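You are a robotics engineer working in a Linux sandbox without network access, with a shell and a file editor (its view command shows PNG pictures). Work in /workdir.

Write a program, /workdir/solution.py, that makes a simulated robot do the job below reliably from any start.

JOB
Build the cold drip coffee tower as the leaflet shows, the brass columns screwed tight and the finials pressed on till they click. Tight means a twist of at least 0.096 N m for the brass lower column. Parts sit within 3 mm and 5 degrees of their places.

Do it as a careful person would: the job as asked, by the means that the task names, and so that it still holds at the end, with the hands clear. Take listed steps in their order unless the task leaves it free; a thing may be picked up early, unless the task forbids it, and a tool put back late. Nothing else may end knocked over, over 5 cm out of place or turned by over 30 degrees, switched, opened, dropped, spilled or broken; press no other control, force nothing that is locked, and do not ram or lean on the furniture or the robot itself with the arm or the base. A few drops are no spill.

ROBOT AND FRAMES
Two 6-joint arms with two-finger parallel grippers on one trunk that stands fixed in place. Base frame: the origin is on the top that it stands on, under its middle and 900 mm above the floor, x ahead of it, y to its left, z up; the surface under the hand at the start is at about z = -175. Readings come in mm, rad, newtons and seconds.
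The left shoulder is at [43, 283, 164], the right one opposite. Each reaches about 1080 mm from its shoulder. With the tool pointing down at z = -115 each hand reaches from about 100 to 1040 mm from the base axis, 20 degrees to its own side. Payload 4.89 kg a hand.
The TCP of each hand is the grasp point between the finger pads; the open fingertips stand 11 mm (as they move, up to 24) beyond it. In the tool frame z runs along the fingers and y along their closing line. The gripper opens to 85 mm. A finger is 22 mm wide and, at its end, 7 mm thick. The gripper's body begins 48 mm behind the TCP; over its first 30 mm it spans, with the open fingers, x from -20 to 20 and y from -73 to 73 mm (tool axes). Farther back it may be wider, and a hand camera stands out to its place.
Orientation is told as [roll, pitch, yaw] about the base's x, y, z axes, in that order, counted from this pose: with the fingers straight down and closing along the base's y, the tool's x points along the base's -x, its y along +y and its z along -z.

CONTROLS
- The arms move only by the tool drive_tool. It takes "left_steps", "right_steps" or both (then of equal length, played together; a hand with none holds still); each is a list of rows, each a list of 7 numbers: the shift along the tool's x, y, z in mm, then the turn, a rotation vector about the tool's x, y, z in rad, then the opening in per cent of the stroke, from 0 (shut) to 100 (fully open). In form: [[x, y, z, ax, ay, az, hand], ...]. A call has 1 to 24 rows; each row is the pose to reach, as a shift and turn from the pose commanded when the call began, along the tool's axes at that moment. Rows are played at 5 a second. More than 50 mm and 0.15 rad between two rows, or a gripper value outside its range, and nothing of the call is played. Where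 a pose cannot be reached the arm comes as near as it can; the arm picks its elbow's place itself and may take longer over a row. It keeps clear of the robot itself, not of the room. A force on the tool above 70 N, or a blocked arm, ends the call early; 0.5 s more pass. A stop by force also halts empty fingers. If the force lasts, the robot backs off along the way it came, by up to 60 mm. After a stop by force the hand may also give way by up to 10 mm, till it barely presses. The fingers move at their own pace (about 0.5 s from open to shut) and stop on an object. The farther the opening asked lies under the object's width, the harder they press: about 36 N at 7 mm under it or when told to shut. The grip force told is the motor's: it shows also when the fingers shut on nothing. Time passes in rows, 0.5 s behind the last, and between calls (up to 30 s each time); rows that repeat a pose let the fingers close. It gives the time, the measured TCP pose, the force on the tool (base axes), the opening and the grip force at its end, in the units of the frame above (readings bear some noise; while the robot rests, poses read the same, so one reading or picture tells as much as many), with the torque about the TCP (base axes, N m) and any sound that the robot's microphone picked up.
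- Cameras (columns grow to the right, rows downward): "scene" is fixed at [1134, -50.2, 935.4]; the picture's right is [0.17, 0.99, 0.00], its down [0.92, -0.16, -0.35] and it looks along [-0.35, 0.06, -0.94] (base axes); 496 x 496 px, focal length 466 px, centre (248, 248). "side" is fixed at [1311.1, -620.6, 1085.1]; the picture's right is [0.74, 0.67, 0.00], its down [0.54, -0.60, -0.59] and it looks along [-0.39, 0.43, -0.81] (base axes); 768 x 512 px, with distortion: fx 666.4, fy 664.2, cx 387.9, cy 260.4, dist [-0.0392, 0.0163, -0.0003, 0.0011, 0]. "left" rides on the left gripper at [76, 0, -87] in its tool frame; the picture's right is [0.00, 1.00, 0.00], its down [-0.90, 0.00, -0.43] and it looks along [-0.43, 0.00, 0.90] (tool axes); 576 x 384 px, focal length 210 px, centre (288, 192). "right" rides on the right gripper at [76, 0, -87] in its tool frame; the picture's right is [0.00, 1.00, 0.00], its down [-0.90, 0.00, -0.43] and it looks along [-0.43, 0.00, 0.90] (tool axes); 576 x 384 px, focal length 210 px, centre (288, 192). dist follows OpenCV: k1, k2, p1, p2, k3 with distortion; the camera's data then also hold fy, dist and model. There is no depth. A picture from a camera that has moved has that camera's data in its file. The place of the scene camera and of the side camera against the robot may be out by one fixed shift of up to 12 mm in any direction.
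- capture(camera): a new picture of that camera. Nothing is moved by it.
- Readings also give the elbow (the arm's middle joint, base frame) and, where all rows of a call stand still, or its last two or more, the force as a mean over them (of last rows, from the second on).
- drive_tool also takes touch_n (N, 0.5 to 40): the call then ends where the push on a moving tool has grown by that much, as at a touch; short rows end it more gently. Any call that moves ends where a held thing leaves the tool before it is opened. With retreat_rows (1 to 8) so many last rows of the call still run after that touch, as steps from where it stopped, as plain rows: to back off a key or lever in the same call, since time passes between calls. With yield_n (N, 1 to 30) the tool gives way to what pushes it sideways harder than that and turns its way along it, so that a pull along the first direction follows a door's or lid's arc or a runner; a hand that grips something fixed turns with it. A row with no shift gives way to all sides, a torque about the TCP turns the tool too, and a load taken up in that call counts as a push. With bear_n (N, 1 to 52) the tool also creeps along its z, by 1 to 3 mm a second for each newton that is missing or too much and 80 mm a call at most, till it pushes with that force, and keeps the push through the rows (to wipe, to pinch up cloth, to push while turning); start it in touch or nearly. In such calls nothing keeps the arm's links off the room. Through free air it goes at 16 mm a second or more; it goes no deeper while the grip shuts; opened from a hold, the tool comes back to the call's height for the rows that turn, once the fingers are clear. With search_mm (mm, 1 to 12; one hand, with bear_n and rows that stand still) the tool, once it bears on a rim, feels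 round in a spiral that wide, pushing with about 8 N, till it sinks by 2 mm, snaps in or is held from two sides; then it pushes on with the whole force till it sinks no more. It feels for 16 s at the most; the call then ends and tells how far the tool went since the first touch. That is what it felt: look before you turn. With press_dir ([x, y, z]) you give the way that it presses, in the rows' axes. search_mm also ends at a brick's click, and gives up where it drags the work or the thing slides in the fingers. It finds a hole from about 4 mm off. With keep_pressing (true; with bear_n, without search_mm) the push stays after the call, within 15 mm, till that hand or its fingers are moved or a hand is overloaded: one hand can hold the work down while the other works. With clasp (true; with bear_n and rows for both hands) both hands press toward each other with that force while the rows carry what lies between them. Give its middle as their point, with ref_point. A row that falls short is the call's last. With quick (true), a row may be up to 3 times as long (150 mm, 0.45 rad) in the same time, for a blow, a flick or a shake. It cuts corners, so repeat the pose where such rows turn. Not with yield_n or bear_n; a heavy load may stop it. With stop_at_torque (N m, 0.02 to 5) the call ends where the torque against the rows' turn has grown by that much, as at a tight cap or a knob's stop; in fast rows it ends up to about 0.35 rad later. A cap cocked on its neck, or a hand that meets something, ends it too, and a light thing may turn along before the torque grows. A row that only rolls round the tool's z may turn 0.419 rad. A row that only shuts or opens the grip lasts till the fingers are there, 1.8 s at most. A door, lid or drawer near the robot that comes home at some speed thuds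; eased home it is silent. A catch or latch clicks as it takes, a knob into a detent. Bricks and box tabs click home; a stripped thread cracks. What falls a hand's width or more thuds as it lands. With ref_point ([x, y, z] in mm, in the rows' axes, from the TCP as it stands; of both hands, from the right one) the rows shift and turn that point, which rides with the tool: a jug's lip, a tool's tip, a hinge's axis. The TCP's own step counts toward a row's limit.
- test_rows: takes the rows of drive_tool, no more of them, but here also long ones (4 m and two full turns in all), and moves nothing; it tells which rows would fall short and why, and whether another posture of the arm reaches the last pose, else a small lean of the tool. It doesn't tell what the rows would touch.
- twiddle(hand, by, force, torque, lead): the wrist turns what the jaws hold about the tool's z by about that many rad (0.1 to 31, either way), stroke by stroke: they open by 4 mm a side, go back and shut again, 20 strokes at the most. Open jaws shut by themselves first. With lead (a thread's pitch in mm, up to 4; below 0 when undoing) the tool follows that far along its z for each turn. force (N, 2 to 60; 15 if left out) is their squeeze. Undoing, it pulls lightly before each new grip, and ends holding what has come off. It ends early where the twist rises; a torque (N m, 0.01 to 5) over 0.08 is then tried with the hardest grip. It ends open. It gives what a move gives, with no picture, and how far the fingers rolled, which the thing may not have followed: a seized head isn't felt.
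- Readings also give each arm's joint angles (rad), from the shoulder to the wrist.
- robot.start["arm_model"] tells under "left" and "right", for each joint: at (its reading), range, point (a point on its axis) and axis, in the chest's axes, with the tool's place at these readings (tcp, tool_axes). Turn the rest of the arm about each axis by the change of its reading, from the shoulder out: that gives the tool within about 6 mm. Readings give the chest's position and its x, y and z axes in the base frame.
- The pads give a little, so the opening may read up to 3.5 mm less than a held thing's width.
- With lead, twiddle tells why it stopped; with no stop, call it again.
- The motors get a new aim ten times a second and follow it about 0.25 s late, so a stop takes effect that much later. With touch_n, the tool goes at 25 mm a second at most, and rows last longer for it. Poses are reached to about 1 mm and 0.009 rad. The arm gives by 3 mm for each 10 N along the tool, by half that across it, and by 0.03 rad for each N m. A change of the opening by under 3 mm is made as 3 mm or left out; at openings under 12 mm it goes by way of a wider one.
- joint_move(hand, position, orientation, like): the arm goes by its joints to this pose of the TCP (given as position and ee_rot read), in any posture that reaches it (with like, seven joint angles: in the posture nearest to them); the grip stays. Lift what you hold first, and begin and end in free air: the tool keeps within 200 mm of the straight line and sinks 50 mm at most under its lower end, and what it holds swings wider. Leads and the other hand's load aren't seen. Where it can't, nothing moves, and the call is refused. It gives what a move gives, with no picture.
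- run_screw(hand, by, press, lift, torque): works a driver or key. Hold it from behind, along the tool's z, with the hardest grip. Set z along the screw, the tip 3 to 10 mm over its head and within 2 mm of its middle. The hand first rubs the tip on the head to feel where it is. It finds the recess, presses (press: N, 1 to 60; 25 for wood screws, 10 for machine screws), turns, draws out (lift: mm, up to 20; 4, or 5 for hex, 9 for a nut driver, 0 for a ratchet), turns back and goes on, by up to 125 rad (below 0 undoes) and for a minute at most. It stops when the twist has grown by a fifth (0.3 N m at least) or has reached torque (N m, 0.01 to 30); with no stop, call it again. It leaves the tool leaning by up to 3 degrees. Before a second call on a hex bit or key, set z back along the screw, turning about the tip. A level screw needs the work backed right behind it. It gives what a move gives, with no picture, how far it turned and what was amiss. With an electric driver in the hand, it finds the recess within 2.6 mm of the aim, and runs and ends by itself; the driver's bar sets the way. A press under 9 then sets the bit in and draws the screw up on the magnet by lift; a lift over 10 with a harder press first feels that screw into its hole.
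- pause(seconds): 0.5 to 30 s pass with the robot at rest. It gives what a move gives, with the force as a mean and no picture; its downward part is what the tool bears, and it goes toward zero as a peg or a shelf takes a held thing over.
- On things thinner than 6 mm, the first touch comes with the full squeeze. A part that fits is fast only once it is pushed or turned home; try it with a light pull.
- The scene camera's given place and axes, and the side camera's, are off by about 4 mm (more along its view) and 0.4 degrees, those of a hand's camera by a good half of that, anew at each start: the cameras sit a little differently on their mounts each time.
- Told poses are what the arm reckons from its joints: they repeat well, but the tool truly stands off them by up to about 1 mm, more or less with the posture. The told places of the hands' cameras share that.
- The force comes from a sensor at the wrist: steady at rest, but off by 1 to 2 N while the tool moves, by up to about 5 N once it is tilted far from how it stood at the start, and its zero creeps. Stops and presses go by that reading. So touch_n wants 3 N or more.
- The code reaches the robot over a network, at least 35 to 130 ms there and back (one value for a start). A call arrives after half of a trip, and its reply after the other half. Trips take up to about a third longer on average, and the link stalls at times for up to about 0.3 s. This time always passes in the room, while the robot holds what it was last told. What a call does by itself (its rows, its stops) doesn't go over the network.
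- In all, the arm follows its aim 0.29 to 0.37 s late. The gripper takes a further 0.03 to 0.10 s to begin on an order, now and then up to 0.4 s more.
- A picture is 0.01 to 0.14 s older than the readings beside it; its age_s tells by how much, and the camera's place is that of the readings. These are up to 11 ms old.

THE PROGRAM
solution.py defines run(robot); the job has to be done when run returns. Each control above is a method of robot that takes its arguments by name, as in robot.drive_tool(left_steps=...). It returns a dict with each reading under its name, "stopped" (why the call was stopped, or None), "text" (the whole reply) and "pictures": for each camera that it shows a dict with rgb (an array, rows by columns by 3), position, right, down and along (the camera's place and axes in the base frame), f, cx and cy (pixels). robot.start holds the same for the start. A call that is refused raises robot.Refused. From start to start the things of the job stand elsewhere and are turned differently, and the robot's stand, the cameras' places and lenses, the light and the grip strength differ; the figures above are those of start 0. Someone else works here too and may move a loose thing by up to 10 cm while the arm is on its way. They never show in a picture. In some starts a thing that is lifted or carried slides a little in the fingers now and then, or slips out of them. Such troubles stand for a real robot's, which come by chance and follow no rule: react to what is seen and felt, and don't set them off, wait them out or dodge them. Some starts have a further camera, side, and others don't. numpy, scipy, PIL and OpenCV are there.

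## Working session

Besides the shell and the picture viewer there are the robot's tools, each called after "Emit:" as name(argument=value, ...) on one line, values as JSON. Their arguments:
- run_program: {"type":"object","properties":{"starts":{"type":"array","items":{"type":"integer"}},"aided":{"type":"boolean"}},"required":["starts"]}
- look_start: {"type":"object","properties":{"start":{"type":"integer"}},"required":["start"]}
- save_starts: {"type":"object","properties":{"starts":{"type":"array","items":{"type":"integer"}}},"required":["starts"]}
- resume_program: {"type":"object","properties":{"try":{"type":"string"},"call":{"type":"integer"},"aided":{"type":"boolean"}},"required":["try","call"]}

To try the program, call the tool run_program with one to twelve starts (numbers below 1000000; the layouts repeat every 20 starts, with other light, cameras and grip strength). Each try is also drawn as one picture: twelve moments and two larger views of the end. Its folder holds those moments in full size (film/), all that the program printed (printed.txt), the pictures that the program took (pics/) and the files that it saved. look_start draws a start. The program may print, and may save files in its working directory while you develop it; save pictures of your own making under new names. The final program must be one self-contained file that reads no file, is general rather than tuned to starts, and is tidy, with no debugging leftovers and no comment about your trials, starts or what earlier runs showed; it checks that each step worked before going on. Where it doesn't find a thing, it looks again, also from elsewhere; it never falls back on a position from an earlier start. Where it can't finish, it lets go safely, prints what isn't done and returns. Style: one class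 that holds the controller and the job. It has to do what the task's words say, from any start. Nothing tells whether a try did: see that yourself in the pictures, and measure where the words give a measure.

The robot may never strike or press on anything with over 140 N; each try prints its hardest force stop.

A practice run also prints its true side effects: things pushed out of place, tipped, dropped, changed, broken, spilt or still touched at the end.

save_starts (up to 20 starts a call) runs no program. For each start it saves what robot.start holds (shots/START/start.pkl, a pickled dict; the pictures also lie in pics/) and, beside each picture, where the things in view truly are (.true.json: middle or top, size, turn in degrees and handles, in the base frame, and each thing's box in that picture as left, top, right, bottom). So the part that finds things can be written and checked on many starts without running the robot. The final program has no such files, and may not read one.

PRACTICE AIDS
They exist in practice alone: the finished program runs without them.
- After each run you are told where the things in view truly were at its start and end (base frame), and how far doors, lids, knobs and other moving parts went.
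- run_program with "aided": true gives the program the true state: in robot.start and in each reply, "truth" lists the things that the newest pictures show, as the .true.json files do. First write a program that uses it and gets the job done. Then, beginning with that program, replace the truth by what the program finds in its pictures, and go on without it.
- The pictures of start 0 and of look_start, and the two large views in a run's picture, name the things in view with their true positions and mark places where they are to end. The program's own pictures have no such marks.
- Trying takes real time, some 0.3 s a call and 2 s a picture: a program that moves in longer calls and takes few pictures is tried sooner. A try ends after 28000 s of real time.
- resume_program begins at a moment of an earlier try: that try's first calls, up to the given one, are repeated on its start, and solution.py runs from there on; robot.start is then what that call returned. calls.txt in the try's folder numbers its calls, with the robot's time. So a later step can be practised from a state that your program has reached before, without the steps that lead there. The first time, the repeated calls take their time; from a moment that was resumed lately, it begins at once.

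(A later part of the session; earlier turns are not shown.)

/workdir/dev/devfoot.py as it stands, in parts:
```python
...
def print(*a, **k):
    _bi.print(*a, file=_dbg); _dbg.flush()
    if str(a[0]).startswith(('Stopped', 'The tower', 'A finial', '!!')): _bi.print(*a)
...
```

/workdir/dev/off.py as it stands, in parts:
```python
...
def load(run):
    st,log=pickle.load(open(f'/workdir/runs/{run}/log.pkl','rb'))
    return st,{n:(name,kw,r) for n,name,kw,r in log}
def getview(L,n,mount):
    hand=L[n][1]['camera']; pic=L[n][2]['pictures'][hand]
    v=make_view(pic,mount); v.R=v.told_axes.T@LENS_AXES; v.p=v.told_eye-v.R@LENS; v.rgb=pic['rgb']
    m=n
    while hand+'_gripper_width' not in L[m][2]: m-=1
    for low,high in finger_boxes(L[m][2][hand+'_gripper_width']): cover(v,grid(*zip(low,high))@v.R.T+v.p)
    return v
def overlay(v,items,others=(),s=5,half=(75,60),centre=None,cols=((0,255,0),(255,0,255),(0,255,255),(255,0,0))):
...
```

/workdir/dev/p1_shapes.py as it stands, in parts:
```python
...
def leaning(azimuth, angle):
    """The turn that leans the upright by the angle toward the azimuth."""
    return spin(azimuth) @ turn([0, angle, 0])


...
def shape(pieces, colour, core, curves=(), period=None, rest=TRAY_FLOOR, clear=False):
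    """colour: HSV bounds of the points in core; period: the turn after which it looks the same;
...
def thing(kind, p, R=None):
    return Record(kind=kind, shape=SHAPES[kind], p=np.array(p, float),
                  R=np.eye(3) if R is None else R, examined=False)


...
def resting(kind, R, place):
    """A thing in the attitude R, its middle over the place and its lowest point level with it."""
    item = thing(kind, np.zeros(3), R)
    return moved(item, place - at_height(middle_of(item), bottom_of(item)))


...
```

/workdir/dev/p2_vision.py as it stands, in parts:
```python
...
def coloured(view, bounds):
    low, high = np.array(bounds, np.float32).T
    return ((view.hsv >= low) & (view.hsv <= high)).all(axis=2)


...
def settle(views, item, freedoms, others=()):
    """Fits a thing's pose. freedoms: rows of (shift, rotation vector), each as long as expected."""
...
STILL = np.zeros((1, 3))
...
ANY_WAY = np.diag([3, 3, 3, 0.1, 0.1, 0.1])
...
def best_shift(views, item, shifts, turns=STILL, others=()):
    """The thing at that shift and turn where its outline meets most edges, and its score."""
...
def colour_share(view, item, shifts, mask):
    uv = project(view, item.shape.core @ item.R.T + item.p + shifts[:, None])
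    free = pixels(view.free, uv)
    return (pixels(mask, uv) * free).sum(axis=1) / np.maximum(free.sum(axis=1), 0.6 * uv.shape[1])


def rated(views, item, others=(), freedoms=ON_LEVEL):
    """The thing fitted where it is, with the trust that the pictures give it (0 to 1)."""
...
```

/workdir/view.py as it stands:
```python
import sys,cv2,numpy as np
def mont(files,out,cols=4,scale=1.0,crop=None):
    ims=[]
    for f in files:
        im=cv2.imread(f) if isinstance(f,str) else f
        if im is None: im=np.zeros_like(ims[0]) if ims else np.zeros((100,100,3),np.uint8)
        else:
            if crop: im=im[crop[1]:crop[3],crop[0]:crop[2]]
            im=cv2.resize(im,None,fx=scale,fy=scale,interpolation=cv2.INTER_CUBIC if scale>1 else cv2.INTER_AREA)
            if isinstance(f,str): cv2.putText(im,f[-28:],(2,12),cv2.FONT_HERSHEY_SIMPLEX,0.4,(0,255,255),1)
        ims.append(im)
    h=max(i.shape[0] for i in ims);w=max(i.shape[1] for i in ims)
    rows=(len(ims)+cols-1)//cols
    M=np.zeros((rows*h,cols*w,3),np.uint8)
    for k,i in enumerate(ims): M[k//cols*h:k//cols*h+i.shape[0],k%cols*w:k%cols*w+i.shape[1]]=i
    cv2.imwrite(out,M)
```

View /workdir/runs/011_start115/film.png

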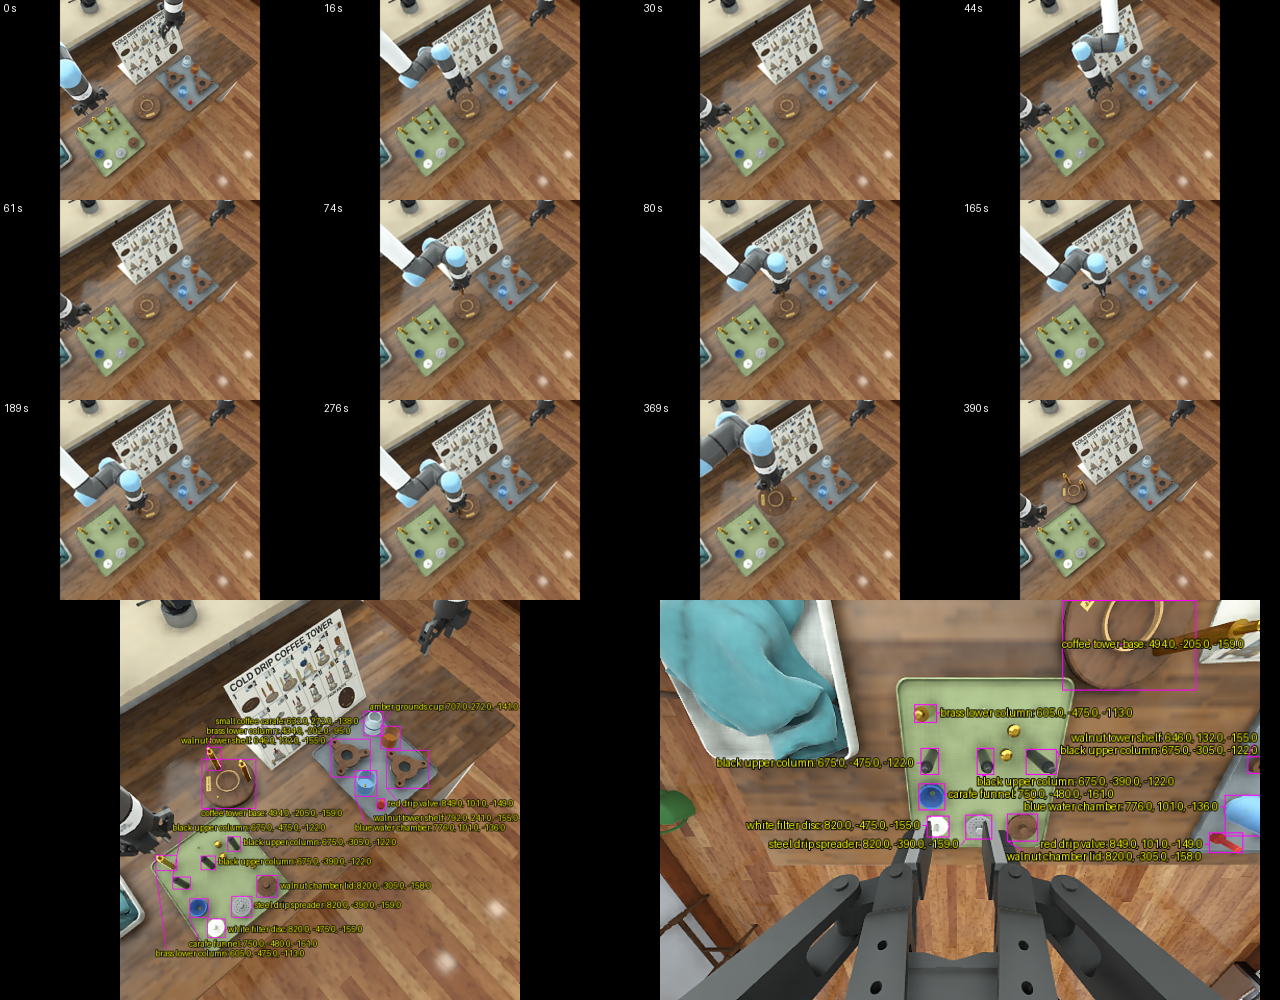

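```bash
cd /workdir && grep -v '^      pic\|stock' runs/011_start116/debug.txt | cut -c1-230 | head -130
```

```text
!! layout 9 {}
right calibrated [-3.436e-01  4.239e-01 -5.123e-01  1.800e-03  2.000e-04  3.800e-03] [ 669.3 -132.5 -173.6] 0.86
tray right (array([ 718.3, -387.1, -173.6]), np.float64(0.004))
left calibrated [ 0.6205  0.7984 -0.2805 -0.0028 -0.0012 -0.0045] [ 669.1 -132.  -174.3] 0.89
tray left (array([ 711.1,  208.3, -173.6]), np.float64(-0.052))
--- step 1 brass column call 26 t 52.7 real 75 cpu 18
 -- attempt 1 call 27
take brass column [ 605.8 -305.4 -169.6] 0.75 yaw 0.0 lean 0 room 10.0 cost 0.0 None
  width 18.0 None
  held [ 0.7  0.2 85.2] was [ 0.5  0.  85.2] tilt [-0.  -0.2  0. ] 0.72 
carry brass column yaw 0.0 room 12.0
  held [ 0.6  0.2 85.3] was [ 0.7  0.2 85.2] tilt [ 0.  -0.1  0. ] 0.69 
  tower [-0.4 -0.7  0. ] 0.004 0.86
  part base [ 668.7 -132.8 -173.6] [-0. -0.] -1.345 0.86
  touch stopped in row 10 (right hand): the forc [-0.   0.4  3.1] [-0.3, 0.5, 0.8]
  twiddle 18.151 None [ 682.5 -191.   -69. ] 27.5
      #42 twiddle ['stopped: the twist at the wrist rose to the torque asked for']
  twiddle 0.489 the twist at the wrist rose to the torque asked for [ 682.5 -191.2  -69.1] 27.5
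  tower [ 0.5 -0.4  0. ] -0.002 0.82
  part brass column [ 682.6 -191.5 -153.6] [0.  0.1] -0.002 0.79
--- step 2 brass column call 46 t 167.5 real 195 cpu 18
 -- attempt 1 call 46
take brass column [ 605.6 -390.5 -169.6] 0.76 yaw 0.0 lean 0 room 10.0 cost 0.0 None
  width 18.0 None
  held [ 0.9 -0.  85.2] was [ 0.7 -0.  85.2] tilt [-0.  -0.1  0. ] 0.9 
carry brass column yaw 0.0 room 12.0
  held [ 0.8  0.  85.3] was [ 0.9 -0.  85.2] tilt [0. 0. 0.] 0.81 
  tower [-0.1  0.2  0. ] 0.003 0.84
  part base [ 669.1 -133.  -173.6] [-0.1  0. ] -1.346 0.83
  touch stopped in row 10 (right hand): the forc [-0.1  0.2  2.8] [1.1, 1.0, 1.6]
  twiddle 18.151 None [714.  -91.3 -69. ] 27.5
      #61 twiddle ['stopped: the twist at the wrist rose to the torque asked for']
  twiddle 0.489 the twist at the wrist rose to the torque asked for [713.7 -91.5 -69.7] 27.5
  tower [ 0.6 -0.2  0. ] -0.001 0.78
  part brass column [ 713.5  -92.6 -153.6] [-0.3 -0.2] -0.001 0.74
--- step 3 brass column call 65 t 278.6 real 315 cpu 19
 -- attempt 1 call 65
take brass column [ 605.7 -475.4 -169.6] 0.77 yaw 0.0 lean 0 room 10.0 cost 0.0 None
  width 18.0 None
  held [ 0.1  0.2 85.1] was [-0.  -0.  85.1] tilt [-0.  0. -0.] 0.75 
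carry brass column yaw 0.0 room 12.0
      #73 drive_tool ['heard: thud', 'stopped in row 17 (right hand): the held thing left the tool; the commanded pose is now the measured one']
 -- attempt 2 call 75
  hunches [([644.0, -186.0, -145.0], 90, 0.75), ([637.0, -166.0, -161.0], 90, 0.69), ([646.0, -187.0, -161.0], 90, 0.69), ([635.0, -166.0, -145.0], 90, 0.62), ([641.0, -184.0, -133.0], 90, 0.56)]
  examined brass column [ 643.  -185.1 -144.3] tilt 90.0 az -66 bottom -153.1 trust 0.68 5 views
take brass column [ 620.5 -132.  -144.3] 0.64 yaw 1.99 lean 0 room 8.0 cost 27.2 None
  width 0.0 None
  missed [-0.5 -0.  -0.4] None
 -- attempt 3 call 95
  hunches [([633.0, -191.0, -145.0], 90, 0.6), ([633.0, -192.0, -161.0], 90, 0.6), ([625.0, -172.0, -161.0], 90, 0.56), ([622.0, -173.0, -145.0], 90, 0.54), ([631.0, -191.0, -133.0], 90, 0.45)]
  examined brass column [ 631.2 -190.9 -144.4] tilt 90.0 az -66 bottom -153.2 trust 0.69 5 views
take brass column [ 605.9 -138.3 -144.4] 0.56 yaw 1.99 lean 0 room 2.8 cost 21.8 None
  width 17.7 None
  held [-47.   -0.   18.6] was [-47.   -0.   18.5] tilt [-0.   0.1 -0. ] 0.57 
aside [ 497.6 -205.4 -119.3] yaw -0.6 lean 60 part tilt 29.6 room 10.0 cost 59.8
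  down [-1.  -0.  -0.3] 17.7
 -- attempt 4 call 123
  hunches [([451.0, -168.0, -161.0], 90, 0.63), ([468.0, -180.0, -161.0], 90, 0.57), ([439.0, -155.0, -161.0], 90, 0.32), ([612.0, -111.0, -96.0], 0, 0.16)]
  examined brass column [ 451.3 -167.5 -164.9] tilt 90.0 az 139 bottom -173.7 trust 0.62 5 views
take brass column [ 494.  -206.4 -164.9] 0.55 yaw -0.71 lean 15 room 10.0 cost 16.3 None
  width 17.7 None
  held [-45.6   0.4  33.2] was [-45.6  -0.   33.3] tilt [ 0.  -0.1 -0. ] 0.63 
aside [ 467.3 -175.1 -115.3] yaw -0.6 lean 60 part tilt 14.9 room 10.0 cost 30.4
  down [-0.7  0.6 -0.6] 17.7
 -- attempt 5 call 149
  hunches [([417.0, -121.0, -161.0], 90, 0.65), ([432.0, -136.0, -161.0], 90, 0.56), ([406.0, -107.0, -161.0], 90, 0.37), ([397.0, -103.0, -112.0], 0, 0.23), ([609.0, -111.0, -96.0], 0, 0.0)]
  examined brass column [ 416.4 -120.7 -165.4] tilt 90.0 az 134 bottom -174.2 trust 0.61 5 views
take brass column [ 458.  -161.5 -165.4] 0.52 yaw -0.81 lean 0 room -1.6 cost 22.4 None
  width 17.7 None
  held [-30.5   0.3  17.6] was [-30.4   0.   17.7] tilt [ 0.  -0.1  0. ] 0.59 
aside [ 468.2 -186.1 -134. ] yaw -0.9 lean 60 part tilt 30.3 room 10.0 cost 61.5
  down [-0.8  1.2 -0.8] 17.7
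 -- attempt 6 call 176
  hunches [([408.0, -152.0, -161.0], 90, 0.59), ([422.0, -168.0, -161.0], 90, 0.5), ([399.0, -145.0, -112.0], 0, 0.44), ([408.0, -154.0, -112.0], 0, 0.41), ([389.0, -135.0, -112.0], 0, 0.37)]
  examined brass column [ 406.6 -152.  -165.1] tilt 90.0 az 131 bottom -173.9 trust 0.64 5 views
take brass column [ 443.6 -196.5 -165.1] 0.49 yaw -0.85 lean 0 room 10.0 cost 20.6 None
  width 17.7 None
  held [-47.5   0.1  17.3] was [-47.6  -0.   17.4] tilt [ 0.  -0.1 -0. ] 0.61 
aside [ 467.  -174.9 -119.4] yaw -0.6 lean 60 part tilt 30.3 room 10.0 cost 61.2
  down [-0.5  0.7 -0.7] 17.7
 -- attempt 7 call 202
  hunches [([424.0, -137.0, -161.0], 90, 0.62), ([441.0, -150.0, -161.0], 90, 0.52), ([409.0, -128.0, -161.0], 90, 0.38), ([613.0, -109.0, -96.0], 0, 0.0)]
  examined brass column [ 423.1 -137.9 -164.8] tilt 90.0 az 143 bottom -173.6 trust 0.67 5 views
take brass column [ 470.4 -171.2 -164.8] 0.67 yaw -0.65 lean 0 room 10.0 cost 22.2 None
  width 17.7 None
  held [-30.2   0.2  18.4] was [-30.3   0.   18.6] tilt [ 0.  -0.2  0. ] 0.59 
aside [ 468.5 -186.6 -133.8] yaw -0.9 lean 60 part tilt 30.0 room 10.0 cost 60.8
  down [-0.3  0.5 -0.5] 17.7
 -- attempt 8 call 229
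  hunches [([421.0, -142.0, -161.0], 90, 0.69), ([434.0, -159.0, -161.0], 90, 0.58), ([410.0, -129.0, -161.0], 90, 0.38), ([414.0, -135.0, -112.0], 0, 0.32), ([401.0, -116.0, -112.0], 0, 0.29)]
  examined brass column [ 421.8 -140.9 -165.6] tilt 90.0 az 128 bottom -174.4 trust 0.64 5 views
take brass column [ 458.4 -185.9 -165.6] 0.53 yaw -0.91 lean 0 room 10.0 cost 24.3 None
  width 17.7 None
  held [-29.8  -0.1  20.8] was [-29.7  -0.   20.9] tilt [ 0.  -0.2 -0. ] 0.53 
aside [ 470.4 -188.5 -133. ] yaw -0.9 lean 60 part tilt 30.4 room 10.0 cost 61.7
  down [-0.1  0.4 -1. ] 17.7
 -- attempt 9 call 256
  hunches [([429.0, -137.0, -161.0], 90, 0.66), ([443.0, -152.0, -161.0], 90, 0.54), ([417.0, -124.0, -161.0], 90, 0.43), ([616.0, -110.0, -96.0], 0, 0.03)]
  examined brass column [ 429.4 -135.7 -165.3] tilt 90.0 az 135 bottom -174.1 trust 0.63 5 views
take brass column [ 471.  -175.8 -165.3] 0.67 yaw -0.79 lean 0 room 9.2 cost 22.4 None
  width 17.7 None
  held [-30.   -0.1  17.8] was [-30.1  -0.   17.9] tilt [ 0.  -0.1  0. ] 0.6 
aside [ 468.3 -186.2 -134.3] yaw -0.9 lean 60 part tilt 29.9 room 10.0 cost 60.8
  down [-0.3  0.2 -1. ] 17.7
 -- attempt 10 call 283
  hunches [([428.0, -133.0, -161.0], 90, 0.71), ([441.0, -150.0, -161.0], 90, 0.61), ([417.0, -119.0, -161.0], 90, 0.41), ([411.0, -111.0, -112.0], 0, 0.28), ([614.0, -109.0, -96.0], 0, 0.03)]
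  examined brass column [ 429.  -132.2 -165.2] tilt 90.0 az 126 bottom -174.0 trust 0.69 5 views
take brass column [ 462.4 -179.5 -165.2] 0.67 yaw 2.19 lean 7 room 8.4 cost 27.0 None
  width 17.7 None
  held [46.8  0.1 27.8] was [47.1  0.  27.7] tilt [ 0.  -0.1 -0. ] 0.71 
aside [ 448.4 -185.9 -115.9] yaw 1.5 lean 60 part tilt 22.2 room 10.0 cost 45.9
  down [-0.3  0.7 -0.6] 17.7
Stopped: the brass column could not be brought to its place. Not fitted: brass column, carafe, funnel, shelf, cup, filter, spreader, black column, black column, black column, shelf, finial, finial, finial, chamber, valve, lid
!! end call 312 sim 754 real 863 cpu 95
```

```bash
cd /workdir && awk '/--- step 17/,/--- step 18/' runs/011_start113/debug.txt | cut -c1-230; echo; grep -h 'touch\|room' runs/011_start104/debug.txt | cut -c1-150 | sed 's/stopped in row//' ; python3 - <<'E'
import pickle
st,log=pickle.load(open('runs/011_start115/log.pkl','rb'))
for n,name,kw,r in log:
    if name=='twiddle': print(n,kw,[l for l in r['text'].split('\n') if not l.startswith(('left','chest'))])
    if 62<n<68 and name=='drive_tool': print(n,r['right_position'],r['right_wrist_force'],r['right_ft_torque'])
for j in st['arm_model']['right']['joints'] if isinstance(st['arm_model']['right'],dict) and 'joints' in st['arm_model']['right'] else [st['arm_model']['right']]: print(j)
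E
```

```text
--- step 17 chamber call 347 t 782.1 real 1101 cpu 30
 -- attempt 1 call 348
      pic #350
take chamber [ 758.2  199.7 -169.7] 0.09 yaw 0.0 lean 0 room 10.0 cost 0.0 None
 -- attempt 2 call 350
      pic #352
  hunches [([817.0, 262.0, -135.0], 0, 0.79), ([825.0, 267.0, -133.0], 47, 0.56), ([820.0, 263.0, -135.0], 180, 0.54), ([943.0, 388.0, -133.0], 47, 0.49), ([605.0, 250.0, -140.0], 90, 0.45)]
      pic #354
      pic #356
      pic #358
      pic #360
      pic #362
  examined chamber [ 818.   262.4 -135.9] tilt 0.0 az 153 bottom -170.9 trust 0.8 5 views
      pic #364
take chamber [ 817.9  262.4 -170.9] 0.87 yaw 0.0 lean 0 room 10.0 cost 0.0 None
  width 57.9 None
      pic #368
  held [-0.8 -0.1 67.3] was [-0.3 -0.  67.3] tilt [ 0.  -0.1  0. ] 0.98 
carry chamber yaw 0.0 room 12.0
      pic #371
  held [-0.   0.  66.5] was [-0.8 -0.1 67.3] tilt [-0.   0.3  0. ] 0.94 
  tower [-1.  -0.4  0. ] -0.001 0.75
  part shelf [766.8 -15.5  29.3] [ 0.1 -0.1] 0.782 0.69
  touch stopped in row 14 (left hand): the force [ 1.2  0.4 -1.8] [0.8, -0.2, 0.3]
      pic #379
  tower [-0.4 -0.1  0. ] -0.0 0.59
  part chamber [765.7 -15.4  23.8] [-1.2  0.3] -0.0 0.83
!! step 17 chamber took 2 attempts
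--- step 18 valve call 379 t 868.6 real 1278 cpu 114

take brass column [ 604.8 -255.6 -171. ] 0.74 yaw 0.0 lean 0 room 10.0 cost 0.0 None
carry brass column yaw 0.0 room 12.0
  touch  10 (right hand): the forc [-0.5  0.2  2.4] [-0.1, -0.7, 0.6]
take brass column [ 604.4 -340.5 -171. ] 0.77 yaw 0.0 lean 0 room 10.0 cost 0.0 None
carry brass column yaw 0.0 room 12.0
  touch  10 (right hand): the forc [-0.1 -0.2  2.7] [-0.9, 0.3, 1.4]
take brass column [ 604.7 -425.2 -171. ] 0.81 yaw 0.0 lean 0 room 10.0 cost 0.0 None
carry brass column yaw 0.0 room 12.0
  touch  11 (right hand): the forc [-0.2  0.1  2.7] [-0.3, 0.2, 1.1]
take carafe [ 622.9  329.4 -171. ] 0.7 yaw 0.0 lean 0 room 10.0 cost 0.0 None
carry carafe yaw 0.35 room 6.5
  touch  9 (left hand): the force  [-0.5  0.   0.5] [0.3, 0.1, 1.9]
take funnel [ 751.6 -451.6 -171. ] 0.95 yaw 0.09 lean 0 room 6.4 cost 0.2 None
carry funnel yaw 0.26 room 9.9
  touch  11 (right hand): the forc [ 0.1  0.2 -0. ] [0.0, 0.3, 1.4]
take shelf [ 655.2  189.6 -159. ] 0.94 yaw -0.51 lean 0 room 10.0 cost 1.0 None
carry shelf yaw -0.24 room 12.0
  touch  17 (left hand): the force [ 0.2 -0.2  0.1] [0.0, 1.1, 1.9]
take cup [ 697.6  330.2 -171. ] 0.82 yaw 0.0 lean 0 room 10.0 cost 0.0 None
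carry cup yaw 0.0 room 12.0
  touch  13 (left hand): the force [0.1 0.2 0.1] [0.2, 0.5, 1.6]
take filter [ 819.6 -425.7 -171. ] 0.83 yaw 0.0 lean 0 room 10.0 cost 0.0 None
carry filter yaw 0.0 room 12.0
  touch  17 (right hand): the forc [0.  0.4 0.1] [0.9, 0.3, 0.6]
take spreader [ 819.8 -340.7 -171. ] 0.78 yaw 0.0 lean 0 room 10.0 cost 0.0 None
carry spreader yaw 0.0 room 12.0
  touch  10 (right hand): the forc [ 0.4  0.4 -0.6] [0.4, -0.3, 0.1]
take black column [ 674.6 -255.7 -171. ] 0.9 yaw 0.0 lean 0 room 10.0 cost 0.0 None
carry black column yaw 0.0 room 12.0
  touch  14 (right hand): the forc [ 0.   0.5 -0.1] [0.4, 0.6, 1.6]
take black column [ 674.5 -340.5 -171. ] 0.93 yaw 0.0 lean 0 room 10.0 cost 0.0 None
carry black column yaw -0.09 room 11.8
  touch  13 (right hand): the forc [-0.1 -0.2 -0.3] [0.1, 0.6, 1.4]
take black column [ 674.5 -425.6 -171. ] 0.9 yaw 0.0 lean 0 room 10.0 cost 0.0 None
carry black column yaw -0.17 room 12.0
  touch  13 (right hand): the forc [ 0.2 -0.2 -0.4] [-0.7, 0.5, 1.3]
take shelf [ 798.2  301.9 -159. ] 0.95 yaw -0.51 lean 0 room 10.0 cost 1.0 None
carry shelf yaw -0.25 room 12.0
  touch  17 (left hand): the force [ 0.3  0.2 -0.1] [0.6, 0.8, 1.7]
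take finial [ 749.3 -250.6 -171. ] 0.82 yaw -0.87 lean 0 room 10.0 cost 1.7 None
carry finial yaw 0.0 room 12.0
  touch  11 (right hand): the forc [0.4 0.1 1.2] [-0.5, 0.2, 0.8]
take finial [ 611.6 -303.7 -171. ] 0.8 yaw 0.0 lean 0 room 10.0 cost 0.0 None
carry finial yaw 0.0 room 12.0
  touch  11 (right hand): the forc [ 0.2 -0.3  1.1] [-0.5, 0.6, 0.3]
take finial [ 732.5 -333.5 -171. ] 0.85 yaw 0.0 lean 0 room 10.0 cost 0.0 None
carry finial yaw 0.0 room 12.0
  touch  10 (right hand): the forc [0.1 0.  1.1] [-1.0, 1.3, 1.4]
take chamber [ 770.9  161.4 -171. ] 0.9 yaw 0.0 lean 0 room 10.0 cost 0.0 None
carry chamber yaw 0.0 room 12.0
  touch  13 (left hand): the force [-0.1 -0.9 -0.2] [-0.1, 1.1, 2.4]
take valve [ 843.1  162.8 -171. ] 0.85 yaw 0.0 lean 0 room 10.0 cost 0.0 None
carry valve yaw 0.0 room 12.0
  touch  17 (left hand): the force [-0.9 -0.2  0.1] [0.2, 1.3, 1.7]
take lid [ 819.5 -255.7 -171. ] 0.82 yaw 0.0 lean 0 room 10.0 cost 0.0 None
carry lid yaw 0.0 room 12.0
  touch  10 (right hand): the forc [ 0.1  0.3 -0.6] [-0.7, 1.2, 1.5]
41 {'hand': 'right', 'by': 25, 'force': 20, 'lead': 1.1, 'torque': 0.15} ['t: 143.4', 'right_position: [643.7, -93.1, -69.2]', 'right_ee_rot: [-0.003, 0.01, -2.272]', 'right_wrist_force: [-0.2, 0.5, 0.3]', 'right_mean force: [-0.09, 0.44, 0.21]', 'right_ft_torque: [-0.07, -0.01, -0.01]', 'right_gripper_width: 27.8', 'right_gripper_force: 0.0', 'right_joint angles: [0.305, 0.771, 0.0, 1.656, 2.435, 1.562, 2.58]', 'right_elbow: [340.9, -323.9, 467.9]', 'fingers rolled: 17.977', 'strokes: 7']
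42 {'hand': 'right', 'by': 25, 'force': 20, 'lead': 1.1, 'torque': 0.15} ['t: 165.4', 'right_position: [643.5, -93.1, -69.5]', 'right_ee_rot: [-0.002, -0.007, 1.136]', 'right_wrist_force: [0.0, 0.4, 0.1]', 'right_mean force: [0.16, 0.41, 0.21]', 'right_ft_torque: [-0.05, 0.01, -0.01]', 'right_gripper_width: 27.8', 'right_gripper_force: 0.1', 'right_joint angles: [0.307, 0.773, 0.0, 1.655, 2.433, 1.567, -0.827]', 'right_elbow: [340.9, -323.0, 467.9]', 'fingers rolled: 0.663', 'strokes: 2', 'stopped: the twist at the wrist rose to the torque asked for']
60 {'hand': 'right', 'by': 25, 'force': 20, 'lead': 1.1, 'torque': 0.15} ['t: 255.4', 'right_position: [712.2, -172.3, -48.5]', 'right_ee_rot: [0.004, -0.007, -2.443]', 'right_wrist_force: [0.3, 0.2, 0.4]', 'right_mean force: [0.44, 0.22, -0.02]', 'right_ft_torque: [-0.02, 0.05, -0.01]', 'right_gripper_width: 27.8', 'right_gripper_force: 0.1', 'right_joint angles: [0.171, 0.789, 0.0, 1.541, 2.325, 1.576, 2.615]', 'right_elbow: [356.0, -362.1, 464.1]', 'fingers rolled: 18.151', 'strokes: 7']
61 {'hand': 'right', 'by': 25, 'force': 20, 'lead': 1.1, 'torque': 0.15} ['t: 275.9', 'right_position: [712.1, -172.7, -48.9]', 'right_ee_rot: [-0.003, -0.002, 0.159]', 'right_wrist_force: [0.3, 0.3, -0.1]', 'right_mean force: [0.13, 0.11, 0.01]', 'right_ft_torque: [-0.03, 0.05, -0.01]', 'right_gripper_width: 27.8', 'right_gripper_force: 0.1', 'right_joint angles: [0.171, 0.787, 0.0, 1.546, 2.335, 1.574, 0.01]', 'right_elbow: [356.0, -362.1, 464.1]', 'fingers rolled: 0.314', 'strokes: 2', 'stopped: the twist at the wrist rose to the torque asked for']
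62 {'hand': 'right', 'by': -25, 'force': 20, 'lead': -1.1, 'torque': 0.44999999999999996} ['t: 343.5', 'right_position: [711.5, -172.9, -46.2]', 'right_ee_rot: [-0.005, 0.012, 2.772]', 'right_wrist_force: [0.1, -0.1, 0.2]', 'right_mean force: [0.08, 0.1, 0.35]', 'right_ft_torque: [0.03, 0.03, -0.01]', 'right_gripper_width: 27.8', 'right_gripper_force: 0.1', 'right_joint angles: [0.169, 0.778, 0.0, 1.559, 2.351, 1.573, -2.602]', 'right_elbow: [353.1, -363.0, 467.1]', 'fingers rolled: -15.184', 'strokes: 6']
63 [711.5, -172.9, -46.1] [0.4, 0.0, 1.1] [0.02, 0.06, -0.01]
64 [710.8, -173.0, 62.4] [0.1, 0.1, -14.6] [-0.05, 0.05, -0.01]
65 [711.6, -172.5, 78.1] [0.7, 0.4, -14.0] [-0.02, 0.13, 0.01]
67 [712.2, -172.7, 138.4] [0.4, -0.1, -14.1] [0.03, 0.07, -0.02]
{'at': [-0.0918, 0.34697, 0.0, 1.74934, 2.09719, 1.5708, -0.09163], 'range': [[-2.96706, 2.96706], [-1.65806, 1.95477], [0.0, 0.0], [0.03491, 2.86234], [-1.15192, 4.76475], [-2.96706, 2.96706], [-3.05433, 3.05433]], 'point': [[60.0, -420.0, 0.0], [72.7, -282.6, 0.0], [72.7, -282.6, 0.0], [204.6, -426.3, 399.7], [542.2, -457.4, 203.0], [553.9, -330.9, 203.0], [653.6, -340.1, 103.1]], 'axis': [[0.0, 0.0, 1.0], [0.0917, 0.9958, 0.0], [0.0, 0.0, 0.0], [0.0917, 0.9958, 0.0], [-0.0917, -0.9958, 0.0], [-0.9958, 0.0917, -0.0008], [0.0008, -0.0001, -1.0]], 'slides': [False, False, False, False, False, False, False], 'tcp': [653.7, -340.1, -38.9], 'tool_axes': [[-1.0, 0.0003, -0.0008], [0.0003, 1.0, -0.0001], [0.0008, -0.0001, -1.0]]}
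```

```bash
cd /workdir && cat >> dev/off.py <<'E'
def known(L,n):
    k=L[n][2]['_known']; mk=lambda t: thing(*t)
    return Record(tower=[mk(t) for t in k['tower']],loose=[mk(t) for t in k['loose']],held=k['held'] and mk(k['held']),mount=k['mount'],table_z=k['table_z'])
def kview(L,n):
    return getview(L,n,known(L,n).mount[L[n][1]['camera']])
def caps(L,a,b): return [n for n in range(a,b+1) if n in L and L[n][0]=='capture']
E
python3 - <<'E'
exec(open('/workdir/dev/off.py').read())
st,L=load('011_start116')
rows=[]
for a,b,h in ((76,90,resting('brass column',leaning(np.radians(-66),np.pi/2),np.array([643,-185,-153.]))),(124,138,resting('brass column',leaning(np.radians(139),np.pi/2),np.array([451.3,-167.5,-173.7])))):
    ns=caps(L,a,b); print(ns)
    V=[kview(L,n) for n in ns[1:6]]; K=known(L,ns[1])
    it=rated(V,h,K.tower,ANY_WAY)
    print(it.trust,[round(float(colour_share(v,it,STILL,coloured(v,it.shape.colour))[0]),2) for v in V],settle(V,it,ANY_WAY,K.tower)[1],best_shift(V,it,STILL,others=K.tower)[1])
    rows.append(np.hstack([overlay(v,[it],K.tower,s=3,half=(75,70)) for v in V[:4]]))
cv2.imwrite('v/a.png',np.vstack(rows))
E
```

```text
[77, 79, 81, 83, 85, 87, 89]
0.679454141218153 [1.0, 1.0, 1.0, 1.0, 1.0] 0.6586715867158671 0.701513726061628
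[125, 127, 129, 131, 133, 135, 137]
0.6281785166544939 [1.0, 1.0, 1.0, 1.0, 1.0] 0.566420664206642 0.7129255694738073
```

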